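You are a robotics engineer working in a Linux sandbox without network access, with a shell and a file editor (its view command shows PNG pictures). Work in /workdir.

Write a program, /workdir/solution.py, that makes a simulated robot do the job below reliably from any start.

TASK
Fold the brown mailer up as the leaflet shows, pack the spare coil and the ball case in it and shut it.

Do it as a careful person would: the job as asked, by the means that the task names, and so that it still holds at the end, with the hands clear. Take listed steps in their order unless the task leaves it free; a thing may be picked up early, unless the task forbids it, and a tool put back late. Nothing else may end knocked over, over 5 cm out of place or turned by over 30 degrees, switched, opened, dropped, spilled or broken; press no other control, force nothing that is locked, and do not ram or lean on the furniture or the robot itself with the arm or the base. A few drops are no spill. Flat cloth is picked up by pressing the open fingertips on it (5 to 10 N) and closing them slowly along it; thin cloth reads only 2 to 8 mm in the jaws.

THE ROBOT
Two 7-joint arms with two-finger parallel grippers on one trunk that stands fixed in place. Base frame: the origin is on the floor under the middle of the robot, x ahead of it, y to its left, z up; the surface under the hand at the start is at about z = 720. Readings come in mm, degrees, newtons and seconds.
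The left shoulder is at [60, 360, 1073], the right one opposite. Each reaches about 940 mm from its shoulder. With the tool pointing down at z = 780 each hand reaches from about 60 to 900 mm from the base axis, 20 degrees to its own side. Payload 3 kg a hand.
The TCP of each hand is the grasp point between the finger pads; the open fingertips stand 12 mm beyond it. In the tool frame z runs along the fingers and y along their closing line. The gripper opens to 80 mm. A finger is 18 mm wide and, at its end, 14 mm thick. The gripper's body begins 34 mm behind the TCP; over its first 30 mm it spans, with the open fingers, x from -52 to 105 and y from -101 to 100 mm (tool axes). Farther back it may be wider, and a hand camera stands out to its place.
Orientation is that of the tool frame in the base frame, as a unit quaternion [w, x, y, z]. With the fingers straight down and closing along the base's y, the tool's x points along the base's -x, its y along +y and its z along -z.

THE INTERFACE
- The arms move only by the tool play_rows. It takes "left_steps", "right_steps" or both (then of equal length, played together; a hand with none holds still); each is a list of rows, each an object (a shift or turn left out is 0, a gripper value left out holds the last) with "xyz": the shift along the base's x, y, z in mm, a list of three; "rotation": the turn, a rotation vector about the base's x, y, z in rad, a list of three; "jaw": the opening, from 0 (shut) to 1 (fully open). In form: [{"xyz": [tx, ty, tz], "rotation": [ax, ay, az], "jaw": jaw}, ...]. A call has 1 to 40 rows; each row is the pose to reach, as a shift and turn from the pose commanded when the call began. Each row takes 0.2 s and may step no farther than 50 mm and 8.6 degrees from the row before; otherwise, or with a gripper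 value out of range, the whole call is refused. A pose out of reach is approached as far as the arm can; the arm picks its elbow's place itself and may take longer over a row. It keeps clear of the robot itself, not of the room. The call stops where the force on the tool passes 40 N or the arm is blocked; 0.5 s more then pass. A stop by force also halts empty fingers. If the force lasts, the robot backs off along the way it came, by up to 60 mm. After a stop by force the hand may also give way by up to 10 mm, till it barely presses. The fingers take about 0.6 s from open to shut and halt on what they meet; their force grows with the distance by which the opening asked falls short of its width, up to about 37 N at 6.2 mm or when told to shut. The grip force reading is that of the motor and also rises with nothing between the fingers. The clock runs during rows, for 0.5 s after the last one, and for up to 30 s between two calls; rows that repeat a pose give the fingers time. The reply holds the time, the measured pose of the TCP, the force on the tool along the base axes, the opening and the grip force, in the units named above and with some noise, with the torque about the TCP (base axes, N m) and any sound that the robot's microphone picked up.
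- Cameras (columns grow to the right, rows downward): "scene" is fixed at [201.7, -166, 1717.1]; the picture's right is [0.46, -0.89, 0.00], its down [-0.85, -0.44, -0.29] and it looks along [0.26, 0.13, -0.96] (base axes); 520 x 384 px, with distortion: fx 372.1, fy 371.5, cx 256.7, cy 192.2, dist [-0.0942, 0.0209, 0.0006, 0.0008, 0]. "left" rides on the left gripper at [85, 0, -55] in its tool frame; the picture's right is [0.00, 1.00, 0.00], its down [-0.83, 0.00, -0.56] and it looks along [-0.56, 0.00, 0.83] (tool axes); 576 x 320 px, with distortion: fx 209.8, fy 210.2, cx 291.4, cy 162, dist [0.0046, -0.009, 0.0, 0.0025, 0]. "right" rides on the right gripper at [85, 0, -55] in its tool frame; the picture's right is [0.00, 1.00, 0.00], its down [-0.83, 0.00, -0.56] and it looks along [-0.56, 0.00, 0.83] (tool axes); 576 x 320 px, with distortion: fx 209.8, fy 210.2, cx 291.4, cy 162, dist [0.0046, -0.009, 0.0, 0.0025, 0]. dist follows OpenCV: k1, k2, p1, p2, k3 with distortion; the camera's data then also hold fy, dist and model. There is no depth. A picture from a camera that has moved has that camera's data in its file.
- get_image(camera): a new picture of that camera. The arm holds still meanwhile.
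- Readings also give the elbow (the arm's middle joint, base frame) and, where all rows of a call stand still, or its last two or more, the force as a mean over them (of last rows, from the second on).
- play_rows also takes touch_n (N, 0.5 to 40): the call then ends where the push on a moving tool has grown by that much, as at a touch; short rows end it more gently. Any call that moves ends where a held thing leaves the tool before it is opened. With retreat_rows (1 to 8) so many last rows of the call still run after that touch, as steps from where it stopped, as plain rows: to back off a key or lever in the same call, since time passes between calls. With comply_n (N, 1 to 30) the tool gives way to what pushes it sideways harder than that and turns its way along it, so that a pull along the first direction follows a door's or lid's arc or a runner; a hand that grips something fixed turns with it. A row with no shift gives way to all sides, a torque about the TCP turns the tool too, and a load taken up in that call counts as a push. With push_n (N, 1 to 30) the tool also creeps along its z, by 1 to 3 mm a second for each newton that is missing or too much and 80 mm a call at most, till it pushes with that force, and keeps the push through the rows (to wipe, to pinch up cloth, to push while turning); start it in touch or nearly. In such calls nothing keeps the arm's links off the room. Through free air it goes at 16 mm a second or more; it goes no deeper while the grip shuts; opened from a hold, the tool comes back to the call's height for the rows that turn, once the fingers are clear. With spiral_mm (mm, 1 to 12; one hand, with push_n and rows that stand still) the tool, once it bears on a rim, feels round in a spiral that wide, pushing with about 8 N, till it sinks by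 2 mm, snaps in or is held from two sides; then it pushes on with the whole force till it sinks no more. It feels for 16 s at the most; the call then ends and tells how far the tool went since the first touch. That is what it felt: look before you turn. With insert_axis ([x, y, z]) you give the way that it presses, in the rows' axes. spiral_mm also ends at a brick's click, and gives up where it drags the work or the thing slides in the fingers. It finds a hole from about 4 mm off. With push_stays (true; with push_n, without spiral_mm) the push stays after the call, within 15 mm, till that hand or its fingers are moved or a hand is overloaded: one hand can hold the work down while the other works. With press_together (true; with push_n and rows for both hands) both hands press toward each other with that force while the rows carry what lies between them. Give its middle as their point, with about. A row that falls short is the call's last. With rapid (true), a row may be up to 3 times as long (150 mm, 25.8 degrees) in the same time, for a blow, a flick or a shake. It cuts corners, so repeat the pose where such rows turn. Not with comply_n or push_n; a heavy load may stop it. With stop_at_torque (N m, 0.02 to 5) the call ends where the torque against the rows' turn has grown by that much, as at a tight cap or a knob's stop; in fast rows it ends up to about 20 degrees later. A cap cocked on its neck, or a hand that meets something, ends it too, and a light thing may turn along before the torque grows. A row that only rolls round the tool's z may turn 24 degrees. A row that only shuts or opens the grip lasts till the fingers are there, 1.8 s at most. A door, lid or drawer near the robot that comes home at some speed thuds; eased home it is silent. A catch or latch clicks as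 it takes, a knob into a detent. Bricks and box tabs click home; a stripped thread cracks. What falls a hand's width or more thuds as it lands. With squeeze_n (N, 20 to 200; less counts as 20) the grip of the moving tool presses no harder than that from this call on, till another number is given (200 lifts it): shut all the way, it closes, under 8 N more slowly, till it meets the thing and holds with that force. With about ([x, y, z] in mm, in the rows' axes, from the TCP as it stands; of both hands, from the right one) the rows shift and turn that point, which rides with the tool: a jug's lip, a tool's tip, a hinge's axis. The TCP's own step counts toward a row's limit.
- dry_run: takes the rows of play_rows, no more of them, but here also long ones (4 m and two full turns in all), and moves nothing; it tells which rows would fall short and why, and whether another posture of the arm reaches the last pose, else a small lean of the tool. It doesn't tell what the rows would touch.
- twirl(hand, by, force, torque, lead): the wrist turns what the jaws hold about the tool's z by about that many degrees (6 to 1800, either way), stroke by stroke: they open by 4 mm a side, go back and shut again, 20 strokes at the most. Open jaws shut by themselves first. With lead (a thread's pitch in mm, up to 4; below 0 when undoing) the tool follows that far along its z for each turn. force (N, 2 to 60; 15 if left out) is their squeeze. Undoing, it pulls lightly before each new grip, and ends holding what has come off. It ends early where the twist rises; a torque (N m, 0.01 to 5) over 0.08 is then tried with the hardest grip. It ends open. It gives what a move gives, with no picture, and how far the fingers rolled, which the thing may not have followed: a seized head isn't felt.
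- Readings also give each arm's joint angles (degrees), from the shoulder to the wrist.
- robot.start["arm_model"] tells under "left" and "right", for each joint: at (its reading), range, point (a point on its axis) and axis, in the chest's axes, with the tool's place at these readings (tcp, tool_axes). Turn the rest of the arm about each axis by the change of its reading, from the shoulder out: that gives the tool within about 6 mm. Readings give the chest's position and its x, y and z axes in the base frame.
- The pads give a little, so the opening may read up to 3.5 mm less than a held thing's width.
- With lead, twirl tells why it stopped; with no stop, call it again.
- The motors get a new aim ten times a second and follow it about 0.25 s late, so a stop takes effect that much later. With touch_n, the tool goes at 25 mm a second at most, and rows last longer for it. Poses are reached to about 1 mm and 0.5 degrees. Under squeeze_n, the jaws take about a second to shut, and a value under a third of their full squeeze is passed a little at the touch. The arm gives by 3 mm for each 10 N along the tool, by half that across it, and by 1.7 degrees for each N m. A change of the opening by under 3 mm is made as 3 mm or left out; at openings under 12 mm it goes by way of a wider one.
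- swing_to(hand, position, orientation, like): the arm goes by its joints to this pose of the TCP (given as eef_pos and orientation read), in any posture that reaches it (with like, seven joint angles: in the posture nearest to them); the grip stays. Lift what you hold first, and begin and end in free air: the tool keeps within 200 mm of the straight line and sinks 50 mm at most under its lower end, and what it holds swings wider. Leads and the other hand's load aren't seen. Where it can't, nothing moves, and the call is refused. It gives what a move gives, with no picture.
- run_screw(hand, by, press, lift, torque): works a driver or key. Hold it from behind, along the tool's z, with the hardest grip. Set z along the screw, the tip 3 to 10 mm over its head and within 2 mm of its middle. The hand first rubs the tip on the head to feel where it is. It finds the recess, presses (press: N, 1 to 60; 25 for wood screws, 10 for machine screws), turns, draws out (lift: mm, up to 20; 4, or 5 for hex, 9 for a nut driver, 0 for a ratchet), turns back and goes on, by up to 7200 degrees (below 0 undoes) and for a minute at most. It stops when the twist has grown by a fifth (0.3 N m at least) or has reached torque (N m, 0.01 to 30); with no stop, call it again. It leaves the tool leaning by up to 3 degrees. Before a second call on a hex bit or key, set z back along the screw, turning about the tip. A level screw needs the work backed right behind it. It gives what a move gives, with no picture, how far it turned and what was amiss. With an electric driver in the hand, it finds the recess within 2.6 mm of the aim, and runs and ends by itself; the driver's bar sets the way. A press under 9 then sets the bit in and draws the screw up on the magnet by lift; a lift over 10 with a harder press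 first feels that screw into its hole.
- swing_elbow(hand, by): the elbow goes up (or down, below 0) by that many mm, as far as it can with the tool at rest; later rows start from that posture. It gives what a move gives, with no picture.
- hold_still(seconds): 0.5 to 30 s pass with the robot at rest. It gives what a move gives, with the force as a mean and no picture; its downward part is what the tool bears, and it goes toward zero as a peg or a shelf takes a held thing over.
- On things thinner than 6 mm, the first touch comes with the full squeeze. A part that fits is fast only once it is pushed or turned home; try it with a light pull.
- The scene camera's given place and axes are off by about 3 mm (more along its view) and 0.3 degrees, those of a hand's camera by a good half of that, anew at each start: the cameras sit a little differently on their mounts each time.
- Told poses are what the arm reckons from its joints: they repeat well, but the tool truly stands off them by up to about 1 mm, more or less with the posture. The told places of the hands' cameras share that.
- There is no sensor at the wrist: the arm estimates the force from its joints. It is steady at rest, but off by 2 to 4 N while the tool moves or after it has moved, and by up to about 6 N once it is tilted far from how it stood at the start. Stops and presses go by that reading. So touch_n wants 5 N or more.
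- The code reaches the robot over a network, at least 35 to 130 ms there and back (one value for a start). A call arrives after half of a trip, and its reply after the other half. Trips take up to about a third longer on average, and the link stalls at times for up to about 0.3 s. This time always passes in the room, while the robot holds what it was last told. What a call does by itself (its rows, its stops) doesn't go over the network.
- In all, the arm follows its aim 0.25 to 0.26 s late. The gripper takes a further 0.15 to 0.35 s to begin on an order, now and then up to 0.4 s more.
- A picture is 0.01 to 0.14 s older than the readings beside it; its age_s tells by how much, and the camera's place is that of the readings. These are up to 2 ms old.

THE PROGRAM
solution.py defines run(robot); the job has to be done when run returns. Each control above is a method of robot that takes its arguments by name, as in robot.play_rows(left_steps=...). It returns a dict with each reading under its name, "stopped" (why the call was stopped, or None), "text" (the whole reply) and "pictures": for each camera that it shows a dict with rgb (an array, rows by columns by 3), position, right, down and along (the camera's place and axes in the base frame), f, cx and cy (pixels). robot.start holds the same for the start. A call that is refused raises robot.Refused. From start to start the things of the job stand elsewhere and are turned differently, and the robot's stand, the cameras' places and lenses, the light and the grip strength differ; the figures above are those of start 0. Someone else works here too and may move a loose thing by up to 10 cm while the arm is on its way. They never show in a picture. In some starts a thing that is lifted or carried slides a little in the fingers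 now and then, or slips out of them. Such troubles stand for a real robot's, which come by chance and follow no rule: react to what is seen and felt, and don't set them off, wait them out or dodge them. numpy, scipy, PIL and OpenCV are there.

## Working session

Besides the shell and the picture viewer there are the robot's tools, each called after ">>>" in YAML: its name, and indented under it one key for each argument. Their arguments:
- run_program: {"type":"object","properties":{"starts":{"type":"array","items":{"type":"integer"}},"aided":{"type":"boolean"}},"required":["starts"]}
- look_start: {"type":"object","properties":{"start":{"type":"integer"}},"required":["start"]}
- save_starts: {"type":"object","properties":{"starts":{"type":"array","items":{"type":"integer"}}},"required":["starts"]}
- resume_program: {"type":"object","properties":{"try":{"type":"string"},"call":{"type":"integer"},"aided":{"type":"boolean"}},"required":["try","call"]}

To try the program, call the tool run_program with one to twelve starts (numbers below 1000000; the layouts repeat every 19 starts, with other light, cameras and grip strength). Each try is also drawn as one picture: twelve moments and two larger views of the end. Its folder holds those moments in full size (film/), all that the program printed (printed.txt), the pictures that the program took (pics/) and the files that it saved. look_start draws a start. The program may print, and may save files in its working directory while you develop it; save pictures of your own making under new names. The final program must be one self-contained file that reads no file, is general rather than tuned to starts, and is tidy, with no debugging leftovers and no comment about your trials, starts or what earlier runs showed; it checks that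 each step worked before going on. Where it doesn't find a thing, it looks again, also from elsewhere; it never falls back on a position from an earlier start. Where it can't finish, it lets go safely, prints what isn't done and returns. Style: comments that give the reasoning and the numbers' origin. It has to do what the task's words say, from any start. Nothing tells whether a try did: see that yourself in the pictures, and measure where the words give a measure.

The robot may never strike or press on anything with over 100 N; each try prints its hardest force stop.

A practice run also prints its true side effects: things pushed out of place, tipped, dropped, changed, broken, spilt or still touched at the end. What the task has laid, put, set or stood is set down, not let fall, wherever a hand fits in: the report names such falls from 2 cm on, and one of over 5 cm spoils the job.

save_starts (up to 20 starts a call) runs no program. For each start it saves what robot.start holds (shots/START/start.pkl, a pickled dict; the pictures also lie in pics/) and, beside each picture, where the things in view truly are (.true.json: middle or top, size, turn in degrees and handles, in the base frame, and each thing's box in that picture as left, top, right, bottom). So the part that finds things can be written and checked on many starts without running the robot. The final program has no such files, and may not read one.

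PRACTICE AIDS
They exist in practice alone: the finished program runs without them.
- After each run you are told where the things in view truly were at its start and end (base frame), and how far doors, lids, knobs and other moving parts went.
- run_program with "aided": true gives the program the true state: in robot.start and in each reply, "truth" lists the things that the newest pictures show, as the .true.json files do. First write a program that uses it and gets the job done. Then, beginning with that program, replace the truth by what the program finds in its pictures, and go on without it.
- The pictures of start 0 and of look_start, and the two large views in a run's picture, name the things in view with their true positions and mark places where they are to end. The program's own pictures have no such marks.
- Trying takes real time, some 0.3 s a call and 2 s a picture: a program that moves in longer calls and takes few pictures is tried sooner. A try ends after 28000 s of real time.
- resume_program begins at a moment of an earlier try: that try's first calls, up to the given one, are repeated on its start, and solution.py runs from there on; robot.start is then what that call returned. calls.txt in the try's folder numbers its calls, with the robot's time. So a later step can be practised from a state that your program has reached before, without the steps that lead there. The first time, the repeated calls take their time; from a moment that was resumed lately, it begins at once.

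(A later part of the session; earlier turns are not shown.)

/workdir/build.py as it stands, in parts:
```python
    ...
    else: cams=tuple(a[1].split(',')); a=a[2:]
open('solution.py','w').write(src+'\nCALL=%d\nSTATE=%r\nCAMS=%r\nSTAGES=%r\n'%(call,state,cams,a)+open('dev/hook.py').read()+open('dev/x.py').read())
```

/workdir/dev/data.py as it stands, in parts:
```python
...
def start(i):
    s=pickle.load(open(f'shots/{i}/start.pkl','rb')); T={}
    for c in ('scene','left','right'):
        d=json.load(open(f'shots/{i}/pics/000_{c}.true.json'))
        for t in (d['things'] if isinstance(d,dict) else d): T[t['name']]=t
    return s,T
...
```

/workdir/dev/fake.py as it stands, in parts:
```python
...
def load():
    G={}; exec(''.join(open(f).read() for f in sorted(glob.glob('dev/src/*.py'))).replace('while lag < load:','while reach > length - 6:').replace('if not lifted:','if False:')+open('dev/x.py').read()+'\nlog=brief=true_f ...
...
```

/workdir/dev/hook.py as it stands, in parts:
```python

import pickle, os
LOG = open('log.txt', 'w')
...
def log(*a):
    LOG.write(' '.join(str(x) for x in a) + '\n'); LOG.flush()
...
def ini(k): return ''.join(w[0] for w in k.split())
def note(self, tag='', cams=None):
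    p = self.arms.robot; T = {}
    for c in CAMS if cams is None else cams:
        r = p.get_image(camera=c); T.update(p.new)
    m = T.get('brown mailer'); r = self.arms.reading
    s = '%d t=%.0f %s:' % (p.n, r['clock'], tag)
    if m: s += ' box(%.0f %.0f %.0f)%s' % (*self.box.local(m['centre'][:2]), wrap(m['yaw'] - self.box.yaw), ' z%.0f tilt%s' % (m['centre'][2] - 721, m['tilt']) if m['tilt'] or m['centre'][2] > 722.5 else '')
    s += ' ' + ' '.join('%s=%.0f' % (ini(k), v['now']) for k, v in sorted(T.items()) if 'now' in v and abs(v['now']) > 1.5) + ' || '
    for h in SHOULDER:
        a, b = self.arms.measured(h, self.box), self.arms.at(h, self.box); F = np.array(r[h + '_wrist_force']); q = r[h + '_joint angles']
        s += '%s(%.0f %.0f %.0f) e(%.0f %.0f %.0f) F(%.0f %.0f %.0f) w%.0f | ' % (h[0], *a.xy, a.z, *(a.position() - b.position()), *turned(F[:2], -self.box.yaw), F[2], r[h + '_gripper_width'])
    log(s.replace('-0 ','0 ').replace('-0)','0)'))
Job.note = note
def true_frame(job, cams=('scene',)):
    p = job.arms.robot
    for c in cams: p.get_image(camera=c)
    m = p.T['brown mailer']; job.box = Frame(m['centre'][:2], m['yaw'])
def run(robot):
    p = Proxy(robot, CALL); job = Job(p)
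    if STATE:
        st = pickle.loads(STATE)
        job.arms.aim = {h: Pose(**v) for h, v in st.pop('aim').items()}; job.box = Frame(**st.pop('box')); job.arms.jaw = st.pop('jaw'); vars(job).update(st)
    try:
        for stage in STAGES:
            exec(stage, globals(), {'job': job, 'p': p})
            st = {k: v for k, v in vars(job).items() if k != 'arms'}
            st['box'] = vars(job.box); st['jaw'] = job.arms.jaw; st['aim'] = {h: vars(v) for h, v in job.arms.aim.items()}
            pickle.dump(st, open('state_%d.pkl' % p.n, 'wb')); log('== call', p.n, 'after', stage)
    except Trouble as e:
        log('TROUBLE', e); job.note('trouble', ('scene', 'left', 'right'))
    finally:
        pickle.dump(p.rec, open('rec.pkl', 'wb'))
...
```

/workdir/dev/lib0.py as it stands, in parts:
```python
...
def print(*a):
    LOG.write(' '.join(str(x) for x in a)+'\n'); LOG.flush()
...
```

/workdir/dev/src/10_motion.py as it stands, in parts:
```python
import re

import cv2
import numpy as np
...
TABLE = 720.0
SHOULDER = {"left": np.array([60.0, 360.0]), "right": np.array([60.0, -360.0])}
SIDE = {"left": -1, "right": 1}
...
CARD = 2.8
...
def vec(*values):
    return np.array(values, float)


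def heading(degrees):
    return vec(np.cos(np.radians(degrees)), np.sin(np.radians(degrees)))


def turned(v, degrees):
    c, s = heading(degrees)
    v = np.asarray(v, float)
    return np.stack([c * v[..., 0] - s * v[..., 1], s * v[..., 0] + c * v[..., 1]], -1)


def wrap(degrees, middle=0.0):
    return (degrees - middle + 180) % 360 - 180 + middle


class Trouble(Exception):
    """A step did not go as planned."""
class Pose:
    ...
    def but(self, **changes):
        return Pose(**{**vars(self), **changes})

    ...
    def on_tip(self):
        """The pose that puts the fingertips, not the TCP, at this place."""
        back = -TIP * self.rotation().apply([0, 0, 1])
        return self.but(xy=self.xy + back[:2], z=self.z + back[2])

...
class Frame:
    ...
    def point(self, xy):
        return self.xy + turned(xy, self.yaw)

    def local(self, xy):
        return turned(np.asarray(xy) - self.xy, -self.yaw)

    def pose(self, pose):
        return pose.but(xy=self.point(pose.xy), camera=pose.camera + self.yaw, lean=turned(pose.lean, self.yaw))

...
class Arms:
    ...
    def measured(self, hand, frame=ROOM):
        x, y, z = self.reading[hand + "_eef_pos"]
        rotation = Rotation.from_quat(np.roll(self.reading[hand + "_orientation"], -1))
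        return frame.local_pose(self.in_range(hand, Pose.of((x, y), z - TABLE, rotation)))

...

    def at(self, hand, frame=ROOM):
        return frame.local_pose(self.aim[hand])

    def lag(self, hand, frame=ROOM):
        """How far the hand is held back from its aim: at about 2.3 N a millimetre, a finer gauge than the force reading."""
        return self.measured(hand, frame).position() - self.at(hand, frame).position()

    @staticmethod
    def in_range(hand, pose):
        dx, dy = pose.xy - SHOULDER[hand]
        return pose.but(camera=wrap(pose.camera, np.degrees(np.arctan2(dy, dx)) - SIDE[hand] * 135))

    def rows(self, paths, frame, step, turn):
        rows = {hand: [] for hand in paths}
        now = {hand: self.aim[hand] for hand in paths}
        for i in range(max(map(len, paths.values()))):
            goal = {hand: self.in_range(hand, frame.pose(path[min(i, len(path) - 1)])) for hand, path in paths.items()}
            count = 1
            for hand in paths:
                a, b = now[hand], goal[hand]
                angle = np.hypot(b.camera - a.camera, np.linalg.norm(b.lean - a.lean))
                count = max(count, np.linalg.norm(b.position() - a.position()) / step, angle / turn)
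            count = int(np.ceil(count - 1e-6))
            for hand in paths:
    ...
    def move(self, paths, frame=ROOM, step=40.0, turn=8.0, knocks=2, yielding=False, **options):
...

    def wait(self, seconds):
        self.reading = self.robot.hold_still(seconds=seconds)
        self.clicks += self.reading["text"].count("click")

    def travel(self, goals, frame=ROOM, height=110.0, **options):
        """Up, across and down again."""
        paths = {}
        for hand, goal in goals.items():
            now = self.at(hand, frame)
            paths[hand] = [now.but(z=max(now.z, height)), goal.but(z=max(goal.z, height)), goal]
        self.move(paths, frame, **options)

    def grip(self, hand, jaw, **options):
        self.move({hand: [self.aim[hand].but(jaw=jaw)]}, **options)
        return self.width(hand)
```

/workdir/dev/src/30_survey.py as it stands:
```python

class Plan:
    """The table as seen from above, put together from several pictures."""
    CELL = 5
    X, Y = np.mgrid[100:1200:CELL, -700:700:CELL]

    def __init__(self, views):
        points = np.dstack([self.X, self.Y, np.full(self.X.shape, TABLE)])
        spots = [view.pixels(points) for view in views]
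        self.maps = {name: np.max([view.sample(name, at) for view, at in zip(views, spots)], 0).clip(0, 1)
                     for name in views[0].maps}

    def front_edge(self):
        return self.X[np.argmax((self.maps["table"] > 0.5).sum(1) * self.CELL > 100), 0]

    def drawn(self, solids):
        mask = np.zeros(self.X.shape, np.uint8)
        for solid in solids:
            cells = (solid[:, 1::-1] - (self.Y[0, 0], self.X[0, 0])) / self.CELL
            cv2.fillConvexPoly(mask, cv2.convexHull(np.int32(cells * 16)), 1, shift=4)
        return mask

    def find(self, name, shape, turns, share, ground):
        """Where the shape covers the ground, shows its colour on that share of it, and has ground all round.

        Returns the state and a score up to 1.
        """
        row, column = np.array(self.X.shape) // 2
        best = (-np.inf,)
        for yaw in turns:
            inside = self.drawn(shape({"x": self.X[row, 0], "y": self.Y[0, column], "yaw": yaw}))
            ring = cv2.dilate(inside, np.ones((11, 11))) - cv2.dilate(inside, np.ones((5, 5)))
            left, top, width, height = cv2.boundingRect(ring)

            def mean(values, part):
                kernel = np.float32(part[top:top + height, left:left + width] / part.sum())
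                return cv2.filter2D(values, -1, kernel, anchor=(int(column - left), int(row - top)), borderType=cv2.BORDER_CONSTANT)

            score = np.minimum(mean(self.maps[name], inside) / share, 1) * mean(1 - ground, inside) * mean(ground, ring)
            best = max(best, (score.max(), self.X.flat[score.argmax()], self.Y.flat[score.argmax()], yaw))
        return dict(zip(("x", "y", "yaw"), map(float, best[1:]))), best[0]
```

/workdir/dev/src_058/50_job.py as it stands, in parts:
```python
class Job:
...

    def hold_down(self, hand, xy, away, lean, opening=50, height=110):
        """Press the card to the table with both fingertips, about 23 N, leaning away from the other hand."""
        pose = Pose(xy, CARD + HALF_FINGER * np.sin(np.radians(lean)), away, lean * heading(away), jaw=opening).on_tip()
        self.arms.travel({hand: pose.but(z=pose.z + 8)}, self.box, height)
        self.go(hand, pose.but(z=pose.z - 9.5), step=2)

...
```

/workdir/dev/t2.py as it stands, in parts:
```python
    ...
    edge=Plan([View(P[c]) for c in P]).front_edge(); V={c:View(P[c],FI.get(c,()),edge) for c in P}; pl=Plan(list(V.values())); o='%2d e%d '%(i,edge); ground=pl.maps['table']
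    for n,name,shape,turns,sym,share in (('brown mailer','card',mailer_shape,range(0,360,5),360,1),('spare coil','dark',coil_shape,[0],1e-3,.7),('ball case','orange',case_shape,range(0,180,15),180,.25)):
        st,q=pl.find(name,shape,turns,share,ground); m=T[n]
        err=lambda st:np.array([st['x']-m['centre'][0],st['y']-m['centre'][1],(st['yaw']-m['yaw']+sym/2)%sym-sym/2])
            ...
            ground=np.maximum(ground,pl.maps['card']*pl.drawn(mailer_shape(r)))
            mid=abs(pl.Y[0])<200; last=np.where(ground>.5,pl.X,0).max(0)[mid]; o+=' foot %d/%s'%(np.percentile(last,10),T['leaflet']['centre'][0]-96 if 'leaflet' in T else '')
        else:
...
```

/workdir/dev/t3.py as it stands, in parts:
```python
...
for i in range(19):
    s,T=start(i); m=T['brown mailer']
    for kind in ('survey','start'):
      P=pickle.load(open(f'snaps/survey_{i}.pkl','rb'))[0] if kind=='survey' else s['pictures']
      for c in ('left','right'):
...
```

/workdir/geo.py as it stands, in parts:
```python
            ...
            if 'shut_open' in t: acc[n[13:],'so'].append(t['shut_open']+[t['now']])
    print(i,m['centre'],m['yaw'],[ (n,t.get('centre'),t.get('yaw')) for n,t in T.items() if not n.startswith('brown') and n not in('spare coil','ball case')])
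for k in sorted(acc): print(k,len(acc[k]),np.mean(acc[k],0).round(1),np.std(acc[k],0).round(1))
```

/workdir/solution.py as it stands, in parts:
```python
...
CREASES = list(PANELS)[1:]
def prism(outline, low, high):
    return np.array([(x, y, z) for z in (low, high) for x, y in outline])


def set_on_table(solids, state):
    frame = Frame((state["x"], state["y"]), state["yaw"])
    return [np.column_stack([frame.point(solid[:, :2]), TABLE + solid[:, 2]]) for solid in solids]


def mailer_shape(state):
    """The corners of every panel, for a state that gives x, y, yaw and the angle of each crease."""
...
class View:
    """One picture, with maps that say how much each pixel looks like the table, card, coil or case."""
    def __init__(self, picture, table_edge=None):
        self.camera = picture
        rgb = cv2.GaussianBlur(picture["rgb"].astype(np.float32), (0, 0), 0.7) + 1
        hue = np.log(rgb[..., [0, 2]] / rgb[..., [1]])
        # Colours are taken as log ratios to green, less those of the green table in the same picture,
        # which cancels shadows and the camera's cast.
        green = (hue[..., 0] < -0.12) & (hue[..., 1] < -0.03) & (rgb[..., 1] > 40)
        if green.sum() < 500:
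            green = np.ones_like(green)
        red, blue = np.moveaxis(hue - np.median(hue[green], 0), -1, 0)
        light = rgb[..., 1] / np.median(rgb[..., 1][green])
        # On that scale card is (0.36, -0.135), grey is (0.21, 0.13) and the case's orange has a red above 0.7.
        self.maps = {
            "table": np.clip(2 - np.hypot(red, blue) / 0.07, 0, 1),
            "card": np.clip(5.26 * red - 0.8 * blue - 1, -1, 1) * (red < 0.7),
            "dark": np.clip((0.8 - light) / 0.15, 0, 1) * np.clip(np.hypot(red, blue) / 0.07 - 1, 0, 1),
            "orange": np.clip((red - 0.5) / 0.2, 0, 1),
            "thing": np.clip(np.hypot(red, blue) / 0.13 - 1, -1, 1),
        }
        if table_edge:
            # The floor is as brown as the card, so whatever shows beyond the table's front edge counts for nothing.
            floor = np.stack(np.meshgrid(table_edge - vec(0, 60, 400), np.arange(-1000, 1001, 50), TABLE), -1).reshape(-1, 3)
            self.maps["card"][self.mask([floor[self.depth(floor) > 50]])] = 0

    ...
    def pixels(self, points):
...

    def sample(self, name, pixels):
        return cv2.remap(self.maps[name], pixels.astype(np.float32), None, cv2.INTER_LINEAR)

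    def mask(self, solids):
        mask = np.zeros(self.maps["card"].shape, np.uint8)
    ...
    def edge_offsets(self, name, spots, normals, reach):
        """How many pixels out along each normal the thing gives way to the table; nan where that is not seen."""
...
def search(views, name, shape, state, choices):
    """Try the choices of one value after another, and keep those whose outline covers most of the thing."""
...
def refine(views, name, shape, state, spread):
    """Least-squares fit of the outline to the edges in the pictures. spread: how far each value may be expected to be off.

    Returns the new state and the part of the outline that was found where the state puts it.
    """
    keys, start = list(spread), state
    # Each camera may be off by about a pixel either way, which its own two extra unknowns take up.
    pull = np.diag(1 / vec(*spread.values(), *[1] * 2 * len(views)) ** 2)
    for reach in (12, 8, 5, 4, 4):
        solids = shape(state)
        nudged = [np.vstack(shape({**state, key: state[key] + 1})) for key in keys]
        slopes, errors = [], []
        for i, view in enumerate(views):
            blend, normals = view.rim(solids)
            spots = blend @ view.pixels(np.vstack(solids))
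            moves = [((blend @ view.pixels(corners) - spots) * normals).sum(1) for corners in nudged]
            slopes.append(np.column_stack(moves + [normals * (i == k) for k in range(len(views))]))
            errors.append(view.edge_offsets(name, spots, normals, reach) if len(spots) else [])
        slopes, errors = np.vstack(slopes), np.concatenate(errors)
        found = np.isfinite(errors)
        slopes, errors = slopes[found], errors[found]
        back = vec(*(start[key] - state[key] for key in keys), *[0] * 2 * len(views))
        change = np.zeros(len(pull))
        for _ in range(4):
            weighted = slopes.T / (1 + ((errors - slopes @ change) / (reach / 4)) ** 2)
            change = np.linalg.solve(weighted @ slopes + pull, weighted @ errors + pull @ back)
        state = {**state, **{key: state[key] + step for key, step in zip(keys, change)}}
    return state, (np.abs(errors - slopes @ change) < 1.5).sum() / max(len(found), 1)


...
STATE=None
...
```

View /workdir/m1.png

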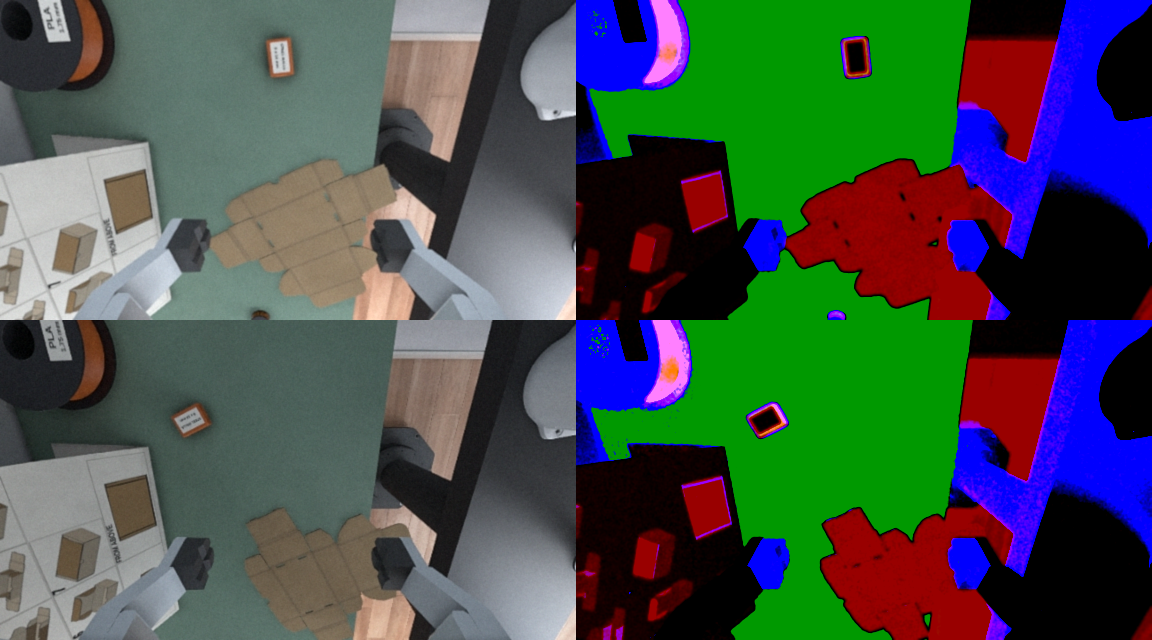

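```bash
cd /workdir; python3 - <<'E'
p='dev/src/20_vision.py'; s=open(p).read()
s=s.replace('''            "dark": np.clip((0.8 - light) / 0.15, 0, 1) * np.clip(np.hypot(red, blue) / 0.07 - 1, 0, 1),
            "orange": np.clip((red - 0.5) / 0.2, 0, 1),
''','''            "coil": np.clip((0.8 - light) / 0.15, 0, 1) * np.clip(blue / 0.04, 0, 1) * (red < 0.4),
            "case": np.clip(np.maximum((red - 0.5) / 0.2, (light - 1.1) / 0.15 * (blue > 0)), 0, 1),
''')
s=s.replace("((-2, 14), (17, 14), (-2, -10), (45, -25), (15, -36))","((-2, 14), (17, 14), (-2, -10), (32, -28), (15, -36))")
open(p,'w').write(s)
p='dev/src/30_survey.py'; s=open(p).read()
s=s.replace("def find(self, name, shape, turns, share, ground):","def find(self, name, shape, turns, ground):")
s=s.replace("""            score = np.minimum(mean(self.maps[name], inside) / share, 1) * mean(1 - ground, inside) * mean(ground, ring)
""","""            score = mean(self.maps[name] * (1 - ground), cv2.erode(inside, np.ones((3, 3)))) * mean(ground, ring)
""")
s=s.replace('''    def drawn(''','''    def leaflet_foot(self, ground, edge):
        """The nearest place behind the table's edge where something broad hides the ground."""
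        hidden = (self.maps["thing"] > 0.5) & (ground < 0.5) & (self.X > edge) & (np.abs(self.Y) < 250)
        broad = cv2.morphologyEx(np.uint8(hidden), cv2.MORPH_OPEN, np.ones((20, 20)))
        return self.X[broad > 0].min(initial=self.X.max())

    def drawn(''')
open(p,'w').write(s)
p='dev/t2.py'; s=open(p).read()
s=s.replace("'dark'","'coil'").replace("'orange'","'case'").replace("turns,share,ground","turns,ground")
s=s.replace("mid=abs(pl.Y[0])<200; last=np.where(ground>.5,pl.X,0).max(0)[mid]; o+=' foot %d/%s'%(np.percentile(last,10),","o+=' foot %d/%s'%(pl.leaflet_foot(ground,edge),")
open(p,'w').write(s)
E
python3 dev/t2.py
```

```text
 0 e250 [ 4. -4.  3.] 0.85 [-1.4 -4.   0.5] 0.73 foot 705/710.0 | [-1. -3.  0.] 0.92 (2nd 0.48) | [-8. -8.  1.] 1.00 (2nd 0.61) | 
 1 e300 [ 4. -4.  3.] 0.95 [ 0.5  0.5 -0. ] 0.75 foot 765/765.0 | [ 2. -3.  0.] 0.86 (2nd 0.42) | [-1. -7. 14.] 0.99 (2nd 0.62) | 
 2 e350 [ 3. -2. -1.] 0.84 [-1.3 -1.1 -0.7] 0.70 foot 835/ | [-1. -5. -0.] 0.82 (2nd 0.45) | [ -2.  -5. -21.] 0.96 (2nd 0.63) | 
 3 e250 [ 4.  1. -3.] 0.79 [-0.5 -1.1 -0.4] 0.73 foot 715/712.0 | [-1. -1.  0.] 0.95 (2nd 0.46) | [1. 2. 3.] 0.96 (2nd 0.62) | 
 4 e300 [ 2. -5. -3.] 0.93 [ 0.6 -2.2 -0.4] 0.79 foot 785/ | [ 3. -4. -0.] 0.90 (2nd 0.43) | [  2.  -5. -11.] 1.00 (2nd 0.70) | 
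 5 e250 [ 3.  3. -2.] 0.82 [ 0.2  0.8 -0.4] 0.75 foot 730/724.0 | [-2.  4.  0.] 0.94 (2nd 0.49) | [-3.  2. -9.] 0.93 (2nd 0.62) | 
 6 e445 [ 0. -3.  1.] 0.84 [ 1.6  0.4 -0.2] 0.56 foot 935/ | [-1. -3. -0.] 0.74 (2nd 0.30) | [-3. -3.  2.] 0.93 (2nd 0.65) | 
 7 e350 [4. 0. 0.] 0.79 [-0.1 -0.6 -0.3] 0.76 foot 705/ | [ 1. -3. -0.] 0.87 (2nd 0.60) | [ 3.  1. 87.] 1.00 (2nd 0.67) | 
 8 e350 [17.  7. -2.] 0.71 [ 1.2 -1.   0.3] 0.68 foot 840/ | [1. 1. 0.] 0.91 (2nd 0.74) | [  1.  -6. -27.] 0.97 (2nd 0.66) | 
 9 e250 [ 1.  1. -1.] 0.93 [ 0.9 -0.1  0.1] 0.83 foot 735/ | [1. 2. 0.] 0.86 (2nd 0.43) | [ 6. -2. -3.] 0.97 (2nd 0.62) | 
10 e350 [10.  1.  0.] 0.79 [0.6 0.7 0. ] 0.71 foot 830/ | [2. 2. 0.] 0.91 (2nd 0.83) | [ 6. -1. 17.] 0.98 (2nd 0.89) | 
11 e350 [16.  2. -1.] 0.61 [ 0.2  0.1 -0. ] 0.58 foot 820/ | [2. 2. 0.] 0.90 (2nd 0.89) | [-7.  2.  9.] 0.97 (2nd 0.70) | 
12 e250 [ 3.  4. -2.] 0.93 [ 0.8 -1.2  0. ] 0.81 foot 735/ | [-1.  4.  0.] 0.95 (2nd 0.50) | [ 4. -1.  6.] 1.00 (2nd 0.68) | 
13 e450 [ 7. -5.  2.] 0.74 [-1.   1.   0.1] 0.56 foot 945/ | [ 9. -2. -0.] 0.87 (2nd 0.49) | [-4.  6. 21.] 0.97 (2nd 0.61) | 
14 e350 [-3.  0.  2.] 0.82 [-0.3  0.8  0.1] 0.75 foot 825/ | [3. 1. 0.] 0.86 (2nd 0.64) | [0. 1. 5.] 0.92 (2nd 0.62) | 
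15 e350 [9. 4. 0.] 0.78 [ 2.3  1.9 -0.3] 0.65 foot 795/ | [2. 4. 0.] 0.85 (2nd 0.45) | [  5.   0. -38.] 1.00 (2nd 0.87) | 
16 e450 [ 5. -3. -1.] 0.65 [ 1.1  0.2 -0.1] 0.60 foot 895/ | [ 7. -2.  0.] 0.82 (2nd 0.35) | [ 5.  7. 12.] 1.00 (2nd 0.62) | 
17 e250 [ 8. -6.  0.] 0.84 [-1.1 -1.1  0.6] 0.62 foot 685/ | [1. 0. 0.] 0.86 (2nd 0.42) | [ 3. -6. -7.] 0.99 (2nd 0.61) | 
18 e350 [ 10.  -6. 179.] 0.52 [  1.   -1.1 180. ] 0.42 foot 815/ | [4. 3. 0.] 0.95 (2nd 0.86) | [ 8. -4.  5.] 0.97 (2nd 0.95) | 
[[ 0.5 -0.8 -9.5]
 [ 0.1 -0.   9.4]
 [ 0.3 -0.4  9.4]] [[ 1.7  2.1 40.2]
 [ 1.2  2.6 40.2]
 [ 1.   1.3 40.2]]
```

```bash
cd /workdir; python3 - <<'E'
p='dev/src/30_survey.py'; s=open(p).read()
a=s.index("class Plan")
s='''


class Plan:
    """The table as seen from above, put together from several pictures."""
    CELL = 5
    X, Y = np.mgrid[100:1200:CELL, -700:700:CELL]

    def __init__(self, views):
        points = np.dstack([self.X, self.Y, np.full(self.X.shape, TABLE)])
        spots = [view.pixels(points) for view in views]
        self.maps = {name: np.max([view.sample(name, at) for view, at in zip(views, spots)], 0).clip(0, 1)
                     for name in views[0].maps}
        self.ground = self.maps["table"]

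    def drawn(self, solids):
        mask = np.zeros(self.X.shape, np.uint8)
        for solid in solids:
            cells = (solid[:, 1::-1] - (self.Y[0, 0], self.X[0, 0])) / self.CELL
            cv2.fillConvexPoly(mask, cv2.convexHull(np.int32(cells * 16)), 1, shift=4)
        return mask

    def add_ground(self, solids):
        """Let the blank count as ground, since things may lie against it or on it."""
        self.ground = np.maximum(self.ground, self.maps["card"] * self.drawn(solids))

    def front_edge(self):
        return self.X[np.argmax((self.maps["table"] > 0.5).sum(1) * self.CELL > 100), 0]

    def obstacles(self, edge):
        """Where something broader than the coil or the case hides the ground: the leaflet, the spool, the wall."""
        hidden = (self.maps["thing"] > 0.5) & (self.ground < 0.5) & (self.X > edge)
        return cv2.morphologyEx(np.uint8(hidden), cv2.MORPH_OPEN, np.ones((17, 17))) > 0

    def find(self, name, shape, turns, edge):
        """Where the shape shows its colour and has ground all round. Returns the state and a score up to 1."""
        # What hangs over the table's edge cannot be told from the floor, so it gets a middling score.
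        colour, ground = (np.where(self.X < edge, np.float32(0.6), values)
                          for values in (self.maps[name] * (1 - self.ground), self.ground))
        row, column = np.array(self.X.shape) // 2
        best = (-np.inf,)
        for yaw in turns:
            inside = self.drawn(shape({"x": self.X[row, 0], "y": self.Y[0, column], "yaw": yaw}))
            ring = cv2.dilate(inside, np.ones((11, 11))) - cv2.dilate(inside, np.ones((5, 5)))
            left, top, width, height = cv2.boundingRect(ring)
            score = np.prod([
                cv2.filter2D(values, -1, np.float32(part[top:top + height, left:left + width] / part.sum()),
                             anchor=(int(column - left), int(row - top)), borderType=cv2.BORDER_CONSTANT)
                for values, part in ((colour, cv2.erode(inside, np.ones((3, 3)))), (ground, ring))], 0)
            best = max(best, (score.max(), self.X.flat[score.argmax()], self.Y.flat[score.argmax()], yaw))
        return dict(zip(("x", "y", "yaw"), map(float, best[1:]))), best[0]
'''
open(p,'w').write(s[1:])
E
cat > dev/t2.py <<'E'
import sys,time; sys.path.insert(0,'dev'); from data import *
globals().update(src()); np.set_printoptions(precision=0,suppress=True,linewidth=200)
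FI={h:finger_shape(Pose((520, -SIDE[h] * 250), 330, -SIDE[h] * 90, (0, SIDE[h] * 15)),80) for h in SIDE}
for i in range(19):
    P,_,_=pickle.load(open(f'snaps/survey_{i}.pkl','rb')); s,T=start(i); t=time.time()
    class R: start=s
    A=Arms(R); pics=[(P[h],FI[h]) for h in SIDE]+[(s['pictures'][h],finger_shape(A.aim[h],80)) for h in SIDE]
    edge=Plan([View(*p) for p in pics]).front_edge(); V=[View(*p,edge) for p in pics]; pl=Plan(V); o='%2d e%d '%(i,edge)
    for n,name,shape,turns,sym in (('brown mailer','card',mailer_shape,range(0,360,5),360),('spare coil','coil',coil_shape,[0],1e-3),('ball case','case',case_shape,range(0,180,30),180)):
        st,q=pl.find(name,shape,turns,edge); m=T[n]
        err=lambda st:np.array([st['x']-m['centre'][0],st['y']-m['centre'][1],(st['yaw']-m['yaw']+sym/2)%sym-sym/2])
        o+='%s %.2f '%(err(st),q)
        if name=='card':
            o+='(flip %.2f)'%pl.find(name,shape,st['yaw']+np.arange(40,321,5),edge)[1]
            r,q=refine(V,'card',mailer_shape,st,{'x':20,'y':20,'yaw':10}); o+='%s %.2f'%(err(r),q)
            pl.add_ground(mailer_shape(r)); o+=' foot %d'%pl.X[pl.obstacles(edge)&(abs(pl.Y)<250)].min()
        else:
            sv=dict(pl.maps); pl.maps[name]=pl.maps[name]*(np.hypot(pl.X-st['x'],pl.Y-st['y'])>70); o+='(2nd %.2f)'%pl.find(name,shape,turns,edge)[1]; pl.maps=sv
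        o+=' | '
    print(o)
E
python3 dev/t2.py
```

```text
 0 e250 [-1.  6. -2.] 0.77 (flip 0.60)[-1. -2.  0.] 0.41 foot 700 | [-1. -3.  0.] 0.87 (2nd 0.45) | [-3. -3. 16.] 0.99 (2nd 0.61) | 
 1 e300 [-1.  1. -2.] 0.89 (flip 0.69)[-2.  1. -0.] 0.46 foot 760 | [2. 2. 0.] 0.85 (2nd 0.45) | [ 4. -2. 14.] 1.00 (2nd 0.62) | 
 2 e350 [-2.  3. -1.] 0.91 (flip 0.72)[-2. -1. -1.] 0.60 foot 830 | [ 4.  5. -0.] 0.87 (2nd 0.45) | [-2.  0. 39.] 0.98 (2nd 0.63) | 
 3 e250 [ 4.  1. -3.] 0.76 (flip 0.64)[-1. -1. -0.] 0.20 foot 710 | [-1. -1.  0.] 0.90 (2nd 0.45) | [ 1. -3.  3.] 0.88 (2nd 0.62) | 
 4 e300 [ 7. -5. -3.] 0.89 (flip 0.69)[-0. -1. -1.] 0.59 foot 785 | [ 8.  1. -0.] 0.83 (2nd 0.45) | [ -3.   0. -11.] 0.97 (2nd 0.62) | 
 5 e255 [ 3.  3. -2.] 0.79 (flip 0.64)[ 3.  0. -0.] 0.34 foot 725 | [-2. -1.  0.] 0.93 (2nd 0.45) | [ 2.  2. 21.] 0.91 (2nd 0.62) | 
 6 e450 [0. 2. 1.] 0.91 (flip 0.72)[ 1.  0. -0.] 0.50 foot 930 | [ 9.  2. -0.] 0.85 (2nd 0.45) | [ 2. -3. 17.] 0.99 (2nd 0.62) | 
 7 e350 [4. 0. 0.] 0.93 (flip 0.69)[ 2. -0. -0.] 0.72 foot 840 | [ 1.  2. -0.] 0.80 (2nd 0.46) | [ 8.  1. 12.] 1.00 (2nd 0.62) | 
 8 e350 [ 7.  2. -2.] 0.82 (flip 0.68)[ 1. -1.  0.] 0.41 foot 835 | [1. 1. 0.] 0.85 (2nd 0.46) | [  1.  -6. -27.] 0.92 (2nd 0.62) | 
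 9 e250 [-4.  1. -1.] 0.83 (flip 0.65)[-2. -0.  0.] 0.54 foot 725 | [-4. -3.  0.] 0.86 (2nd 0.45) | [ 1. -2. -3.] 1.00 (2nd 0.61) | 
10 e350 [5. 1. 0.] 0.88 (flip 0.70)[ 1.  2. -0.] 0.45 foot 820 | [2. 7. 0.] 0.87 (2nd 0.47) | [ 1. -1. 17.] 0.99 (2nd 0.61) | 
11 e350 [ 6.  2. -1.] 0.81 (flip 0.68)[-2. -0.  0.] 0.33 foot 815 | [2. 2. 0.] 0.88 (2nd 0.45) | [ 3. -8. 24.] 0.97 (2nd 0.62) | 
12 e250 [ 3.  4. -2.] 0.83 (flip 0.65)[-0. -1. -0.] 0.53 foot 730 | [-1.  4.  0.] 0.92 (2nd 0.45) | [ 4. -1. 21.] 0.99 (2nd 0.61) | 
13 e450 [ 2. -5.  2.] 0.84 (flip 0.65)[ 2. -1.  0.] 0.59 foot 935 | [ 4.  3. -0.] 0.92 (2nd 0.45) | [ 1.  1. 21.] 0.96 (2nd 0.61) | 
14 e350 [-8. -5.  2.] 0.92 (flip 0.68)[3. 0. 0.] 0.80 foot 815 | [-2.  1.  0.] 0.83 (2nd 0.44) | [ 5. -4.  5.] 0.97 (2nd 0.62) | 
15 e350 [4. 4. 0.] 0.88 (flip 0.67)[ 1.  1. -0.] 0.48 foot 795 | [2. 4. 0.] 0.87 (2nd 0.48) | [ 5.  0. 22.] 0.99 (2nd 0.61) | 
16 e450 [ 5.  2. -1.] 0.83 (flip 0.67)[ 0.  0. -0.] 0.49 foot 885 | [12.  8.  0.] 0.92 (2nd 0.44) | [ 5.  2. 12.] 0.97 (2nd 0.61) | 
17 e250 [ 3. -1.  0.] 0.75 (flip 0.61)[ 2. -2.  1.] 0.48 foot 680 | [1. 0. 0.] 0.79 (2nd 0.46) | [  8.  -1. -22.] 1.00 (2nd 0.61) | 
18 e350 [ 5. -1. -1.] 0.75 (flip 0.64)[ 1. -0. -0.] 0.29 foot 805 | [4. 3. 0.] 0.90 (2nd 0.45) | [8. 1. 5.] 1.00 (2nd 0.62) | 
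```

```bash
cd /workdir; python3 - <<'E'
p='dev/src/10_motion.py'; s=open(p).read()
s=s.replace('''    def wait(self, seconds):''','''    def picture(self, hand):
        self.reading = self.robot.get_image(camera=hand)
        return self.reading["pictures"][hand]

    def wait(self, seconds):''')
s=s.replace('''    @staticmethod
    def in_range(hand, pose):
        dx, dy = pose.xy - SHOULDER[hand]
        return pose.but(camera=wrap(pose.camera, np.degrees(np.arctan2(dy, dx)) - SIDE[hand] * 135))
''','''    @staticmethod
    def mid_wrist(hand, xy):
        """The camera's bearing with the last joint in the middle of its range, which is 164 degrees either way."""
        dx, dy = xy - SHOULDER[hand]
        return np.degrees(np.arctan2(dy, dx)) - SIDE[hand] * 135

    def in_range(self, hand, pose):
        return pose.but(camera=wrap(pose.camera, self.mid_wrist(hand, pose.xy)))
''')
open(p,'w').write(s)

p='dev/src/20_vision.py'; s=open(p).read()
s=s.replace('''def set_on_table(solids, state):
    frame = Frame((state["x"], state["y"]), state["yaw"])
''','''def frame_of(state):
    return Frame((state["x"], state["y"]), state["yaw"])


def set_on_table(solids, state):
    frame = frame_of(state)
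''')
s=s.replace('''        slopes, errors = [], []
''','''        slopes, errors, in_sight = [], [], 0
''')
s=s.replace('''            errors.append(view.edge_offsets(name, spots, normals, reach) if len(spots) else [])
''','''            errors.append(view.edge_offsets(name, spots, normals, reach))
            in_sight += (np.abs(view.sample(name, spots[:, None] + vec(-4, 4)[:, None] * normals[:, None])).min(1) > 0.6).sum()
''')
s=s.replace("/ max(len(found), 1)","/ max(in_sight, 20)")
s=s.replace('''    def sample(self, name, pixels):
''','''    def sample(self, name, pixels):
        if not pixels.size:
            return pixels[..., 0]
''')
open(p,'w').write(s)

p='dev/src/50_job.py'; s=open(p).read()
a=s.index("    def hold_down")
open('dev/src/50_job.py','w').write("\n"+s[a:])
open('dev/src/40_look.py','w').write('''

Item = namedtuple("Item", "shape turns width bearings x")
ITEMS = {"case": Item(case_shape, range(0, 180, 30), 40, (0, 180), 28),
         "coil": Item(coil_shape, [0], 50, range(0, 360, 30), -24)}
LOOKOUTS = ((480, 230), (660, 330), (420, 330), (600, 170))
PIVOT = (0, 45)


class Job:
    def __init__(self, robot):
        self.arms = Arms(robot)
        self.mailer, self.items = None, {}
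        self.plan = self.edge = self.obstacles = None
        self.lid_hand = None

    @property
    def box(self):
        return frame_of(self.mailer)

    def note(self, *a):
        pass

    def go(self, hand, *poses, **options):
        self.arms.move({hand: list(poses)}, self.box, **options)

    def retire(self, *hands):
        """Up and back to the hand's own side, where it is out of the other's way and sees the whole mailer."""
        paths = {}
        for hand in hands or SHOULDER:
            now, side = self.arms.at(hand, self.box), SIDE[hand]
            rest = Pose((side * 240, -15), 190, -90 + side * 45)
            paths[hand] = [now.but(z=max(now.z, 130)), rest, rest.but(z=330, camera=-90 + side * 75, jaw=80)]
        self.arms.move(paths, self.box)

    def snapshot(self, hand):
        return self.arms.picture(hand), finger_shape(self.arms.measured(hand), self.arms.width(hand))

    def plans(self):
        """Ever more views of the table, from one lookout after another."""
        snapshots = []
        for x, y in LOOKOUTS:
            self.arms.travel({hand: Pose((x, -side * y), 330, -side * 90, (0, side * 15), jaw=80)
                              for hand, side in SIDE.items()}, height=330)
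            snapshots += map(self.snapshot, SIDE)
            # The fingers hide a part of each picture, which takes a second lookout to fill in.
            if len(snapshots) > 2:
                self.edge = self.edge or Plan([View(*snapshot) for snapshot in snapshots]).front_edge()
                views = [View(*snapshot, self.edge) for snapshot in snapshots]
                yield Plan(views), views

    def survey(self):
        for plan, views in self.plans():
            mailer, score = plan.find("card", mailer_shape, range(0, 360, 5), self.edge)
            mailer, found = refine(views, "card", mailer_shape, mailer, {"x": 20, "y": 20, "yaw": 10})
            plan.add_ground(mailer_shape(mailer))
            items = {name: plan.find(name, item.shape, item.turns, self.edge) for name, item in ITEMS.items()}
            self.note("survey %.2f %.2f %s" % (score, found, [round(float(s), 2) for _, s in items.values()]), ())
            if found > 0.6 and all(score > 0.7 for _, score in items.values()):
                self.mailer, self.items = mailer, {name: state for name, (state, _) in items.items()}
                self.plan, self.obstacles = plan, plan.obstacles(self.edge)
                return
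        raise Trouble("the mailer, the coil and the case were not all found")

    def find_again(self, name):
        for plan, _ in self.plans():
            plan.add_ground(mailer_shape(self.mailer))
            state, score = plan.find(name, ITEMS[name].shape, ITEMS[name].turns, self.edge)
            if score > 0.7:
                self.items[name] = state
                return
        raise Trouble("the %s was not found" % name)

    def look(self, unsure=None):
        """Update the mailer's place and creases from the free hands' cameras. unsure: {crease: angles it may have}."""
        unsure = unsure or {}
        views = [View(*self.snapshot(hand), self.edge) for hand in SIDE if hand != self.lid_hand]
        scans = [(name, lambda _, angles=angles: angles) for name, angles in unsure.items()]
        spread = {"x": 20, "y": 20, "yaw": 10, **{name: 8 if name in unsure else 3 for name in CREASES if name in self.mailer}}
        for reach in (1, 5):
            shifts = [(key, lambda now, step=size * step: now + step * vec(0, -1, 1, -2, 2))
                      for size in (reach * 2, reach) for key, step in (("x", 5), ("y", 5), ("yaw", 2))]
            state = search(views, "card", mailer_shape, self.mailer, shifts + scans + shifts[3:] + scans)
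            state, found = refine(views, "card", mailer_shape, state, spread)
            self.seen(views, unsure, state, found)
            if found > 0.6:
                self.mailer = state
                return
        raise Trouble("the mailer does not look as it should")

    def seen(self, *a):
        pass

    def grasp_pose(self, hand, name):
        """Of the ways to take the thing, the one that keeps the hand off the obstacles and needs the least turning."""
        item, frame = ITEMS[name], frame_of(self.items[name])
        hand_outline = prism(((-54, -105), (40, -105), (112, -30), (112, 30), (40, 105), (-54, 105)), 0, 0)

        def cost(camera):
            footprint = self.plan.drawn(set_on_table([hand_outline], {**self.items[name], "yaw": camera}))
            return (footprint * self.obstacles).sum() * 5 + abs(wrap(camera - self.arms.mid_wrist(hand, frame.xy)))

        camera = min((frame.yaw + bearing for bearing in item.bearings), key=cost)
        return Pose(frame.xy, 6, camera, 6 * heading(camera), jaw=min(item.width + 30, 80)).on_tip()

    def take(self, name):
        """Look at the thing from close above, since it may have been moved, and grip it. Returns the hand."""
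        item = ITEMS[name]
        for _ in range(4):
            hand = "left" if self.items[name]["y"] > self.box.xy[1] else "right"
            hover = self.grasp_pose(hand, name).but(z=140, jaw=80)
            self.arms.travel({hand: hover}, height=250 if self.arms.at(hand).z > 250 else 140)
            view = View(*self.snapshot(hand), self.edge)
            plan = Plan([view])
            plan.add_ground(mailer_shape(self.mailer))
            state, score = plan.find(name, item.shape, item.turns, self.edge)
            state, found = max((refine([view], "thing", item.shape, {**state, "yaw": yaw}, {"x": 10, "y": 10, "yaw": 20})
                                for yaw in item.turns), key=lambda fit: fit[1])
            self.seen_item(name, view, state, score, found)
            if score < 0.6 or found < 0.4:
                self.find_again(name)
                continue
            self.items[name] = state
            grasp = self.grasp_pose(hand, name)
            if np.linalg.norm(grasp.xy - hover.xy) < 25:
                self.arms.move({hand: [grasp.but(z=140), grasp.but(z=45)]})
                self.arms.move({hand: [grasp]}, step=10, knocks=0)
                held = self.arms.grip(hand, 0, squeeze_n=25)
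                self.note("held %.1f" % held, ())
                if abs(held - item.width) > 5:
                    raise Trouble("the %s is not between the fingers" % name)
                return hand
        raise Trouble("the %s could not be made out from close by" % name)

    def seen_item(self, *a):
        pass

    def work_place(self):
        """Where the blank is folded: between the arms, with its lid away from the robot."""
        foot = self.plan.X[self.obstacles & (np.abs(self.plan.Y) < 250)].min(initial=1200)
        return Frame((min(max(min(foot - 335, 540), self.edge + 150), foot - 295), 20), -95)

    def slide_path(self):
        """The blank's frames on its way to the work place: straight there, and then round about the pivot."""
        goal, start = self.work_place(), self.box
        turn = wrap(goal.yaw - start.yaw)
        way = [(xy, start.yaw) for xy in np.linspace(start.point(PIVOT), goal.point(PIVOT), 8)]
        way += [(goal.point(PIVOT), start.yaw + part) for part in np.linspace(0, turn, 2 + int(abs(turn) / 8))[1:]]
        return [Frame(xy - turned(PIVOT, yaw), yaw) for xy, yaw in way]

    def room_to_spare(self):
        """For each cell of the plan, its distance from where the blank and the hands will be."""
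        def state(frame):
            return {"x": frame.xy[0], "y": frame.xy[1], "yaw": frame.yaw}

        solids = [solid for frame in self.slide_path() for solid in mailer_shape(state(frame))]
        hands = prism(((-265, -120), (265, -120), (265, 130), (190, 240), (-190, 240), (-265, 130)), 0, 0)
        return self.plan.distance(self.plan.drawn(solids + set_on_table([hands], state(self.work_place()))))

    def in_the_way(self, name):
        return self.plan.at(self.room_to_spare(), frame_of(self.items[name]).xy) < 45

    def set_aside(self, name):
        hand = self.take(name)
        plan, start = self.plan, frame_of(self.items[name]).xy
        free = (self.room_to_spare() > 65) & (plan.distance(self.obstacles) > 130) & (plan.X > self.edge + 80) & (plan.ground > 0.5)
        wish = self.work_place().point((SIDE[hand] * 340, 20))
        best = np.argmin(np.hypot(plan.X - wish[0], plan.Y - wish[1]) + 1000 * ~free)
        goal = vec(plan.X.flat[best], plan.Y.flat[best])
        now = self.arms.at(hand)
        down = now.but(xy=now.xy + goal - start)
        self.arms.move({hand: [now.but(z=now.z + 12), down.but(z=now.z + 12), down]}, step=20)
        self.arms.grip(hand, 80)
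        self.items[name] = {**self.items[name], "x": goal[0], "y": goal[1]}
        self.arms.move({hand: [down.but(z=140)]})
        self.retire_to_lookout()

    def retire_to_lookout(self):
        work = self.work_place()
        self.arms.travel({hand: Pose((side * 240, -15), 330, -90 + side * 75, jaw=80) for hand, side in SIDE.items()}, work, 250)

    def placed(self):
        off = self.work_place().local(self.box.xy)
        return np.abs(off).max() < 12 and abs(wrap(self.box.yaw - self.work_place().yaw)) < 3

    def slide_blank(self):
        path = self.slide_path()
        middle = (path[0].yaw + path[-1].yaw) / 2
        camera = self.arms.mid_wrist("left", path[-1].point(PIVOT)) - middle
        press = Pose(PIVOT, CARD - 4, camera, jaw=80).on_tip()
        self.arms.travel({"left": press.but(z=press.z + 12)}, self.box)
        self.go("left", press, step=3)
        self.arms.move({"left": [frame.pose(press) for frame in path]}, step=15, turn=5)
        self.arms.move({"left": [path[-1].pose(press.but(z=press.z + 12))]}, step=4)
        self.mailer.update(x=path[-1].xy[0], y=path[-1].xy[1], yaw=wrap(path[-1].yaw))
        self.retire_to_lookout()
''')
p='dev/src/30_survey.py'; s=open(p).read()
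s=s.replace('''    def add_ground''','''    def at(self, values, xy):
        return values.flat[np.argmin(np.hypot(self.X - xy[0], self.Y - xy[1]))]

    def distance(self, mask):
        return cv2.distanceTransform(np.uint8(mask == 0), cv2.DIST_L2, 5) * self.CELL

    def add_ground''')
open(p,'w').write(s)
p='dev/src/10_motion.py'; s=open(p).read()
s=s.replace("import re\n","import re\nfrom collections import namedtuple\n"); open(p,'w').write(s)

p='dev/hook.py'; s=open(p).read()
s=s.replace("if m: s +=","if m and self.mailer: s +=")
s=s.replace("a, b = self.arms.measured(h, self.box), self.arms.at(h, self.box); F = np.array(r[h + '_wrist_force']); q","if not self.mailer: break\n        a, b = self.arms.measured(h, self.box), self.arms.at(h, self.box); F = np.array(r[h + '_wrist_force']); q")
s=s.replace("job.box = Frame(m['centre'][:2], m['yaw'])","job.mailer.update(x=m['centre'][0], y=m['centre'][1], yaw=m['yaw'])")
s=s.replace("job.box = Frame(**st.pop('box')); ","").replace("st['box'] = vars(job.box); ","")
s=s.replace("vars(job).update(st)","vars(job).update(st)\n        if job.plan is not None: pl = Plan.__new__(Plan); pl.ground = job.plan; job.plan = pl")
s=s.replace("st['jaw'] = job.arms.jaw;","st['plan'] = job.plan and (job.plan.ground > .5); st['jaw'] = job.arms.jaw;")
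s=s.replace("for k, v in vars(job).items() if k != 'arms'}","for k, v in vars(job).items() if k not in ('arms', 'shots')}")
s=s.replace("pickle.dump(st, open('state_%d.pkl' % p.n, 'wb'))","open('state_%d.pkl' % p.n, 'wb').write(zlib.compress(pickle.dumps(st)))").replace("pickle.loads(STATE)","pickle.loads(zlib.decompress(STATE))").replace("import pickle, os","import pickle, os, zlib")
s=s.replace("def true_frame",'''_snap = Job.snapshot
def snapshot(self, hand):
    r = _snap(self, hand); p = self.arms.robot; self.shots = (getattr(self, 'shots', []) + [(r, dict(p.new))])[-8:]; return r
Job.snapshot = snapshot
def recent(self, n):
    T = {}
    for _, t in self.shots[-n:]: T.update(t)
    return T
def seen(self, views, unsure, st, found):
    p = self.arms.robot; T = recent(self, len(views)); m = T.get('brown mailer')
    pickle.dump(([s for s, _ in self.shots[-len(views):]], self.edge, self.mailer, unsure, T), open('look_%03d.pkl' % p.n, 'wb'))
    s = '%d t=%.0f LOOK %.2f (%.0f %.0f %.0f)' % (p.n, self.arms.reading['clock'], found, st['x'], st['y'], st['yaw'])
    if m: s += ' err(%.1f %.1f %.1f)' % (*frame_of(st).local(m['centre'][:2]), wrap(m['yaw'] - st['yaw']))
    for k in CREASES:
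        t = T.get(k.replace(' wing', ' lid wing'), {}).get('now')
        if k in unsure or (t is not None and abs(t - st.get(k, 0)) > 6): s += ' %s=%.0f/%s' % (ini(k), st.get(k, 0), '?' if t is None else '%.0f' % t)
    log(s)
Job.seen = seen
def seen_item(self, name, view, st, score, found):
    m = recent(self, 1).get({'coil': 'spare coil', 'case': 'ball case'}[name]); p = self.arms.robot
    pickle.dump((self.shots[-1], self.edge, self.mailer, name), open('item_%03d.pkl' % p.n, 'wb'))
    log(p.n, 'ITEM %s %.2f %.2f (%.0f %.0f %.0f)' % (name, score, found, st['x'], st['y'], st['yaw']), m and 'err(%.1f %.1f %.0f)' % (m['centre'][0] - st['x'], m['centre'][1] - st['y'], wrap(2 * (m['yaw'] - st['yaw'])) / 2))
Job.seen_item = seen_item
def true_frame''')
open(p,'w').write(s)
E
cat > dev/x.py <<'E'
def prep(job):
    job.survey(); w = job.work_place(); log('edge', job.edge, 'work', w.xy, job.mailer, job.items)
    for name in ITEMS:
        if job.in_the_way(name): job.set_aside(name); log('aside', job.items[name])
    job.retire_to_lookout(); job.look()
    for _ in range(3):
        if not job.placed(): job.slide_blank(); job.look()
E
sed -i 's/"ZZZ"//' dev/src/40_look.py; python3 build.py 'prep(job)'; python3 -c "import ast;ast.parse(open('solution.py').read())"
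```

```text
(no output)
```

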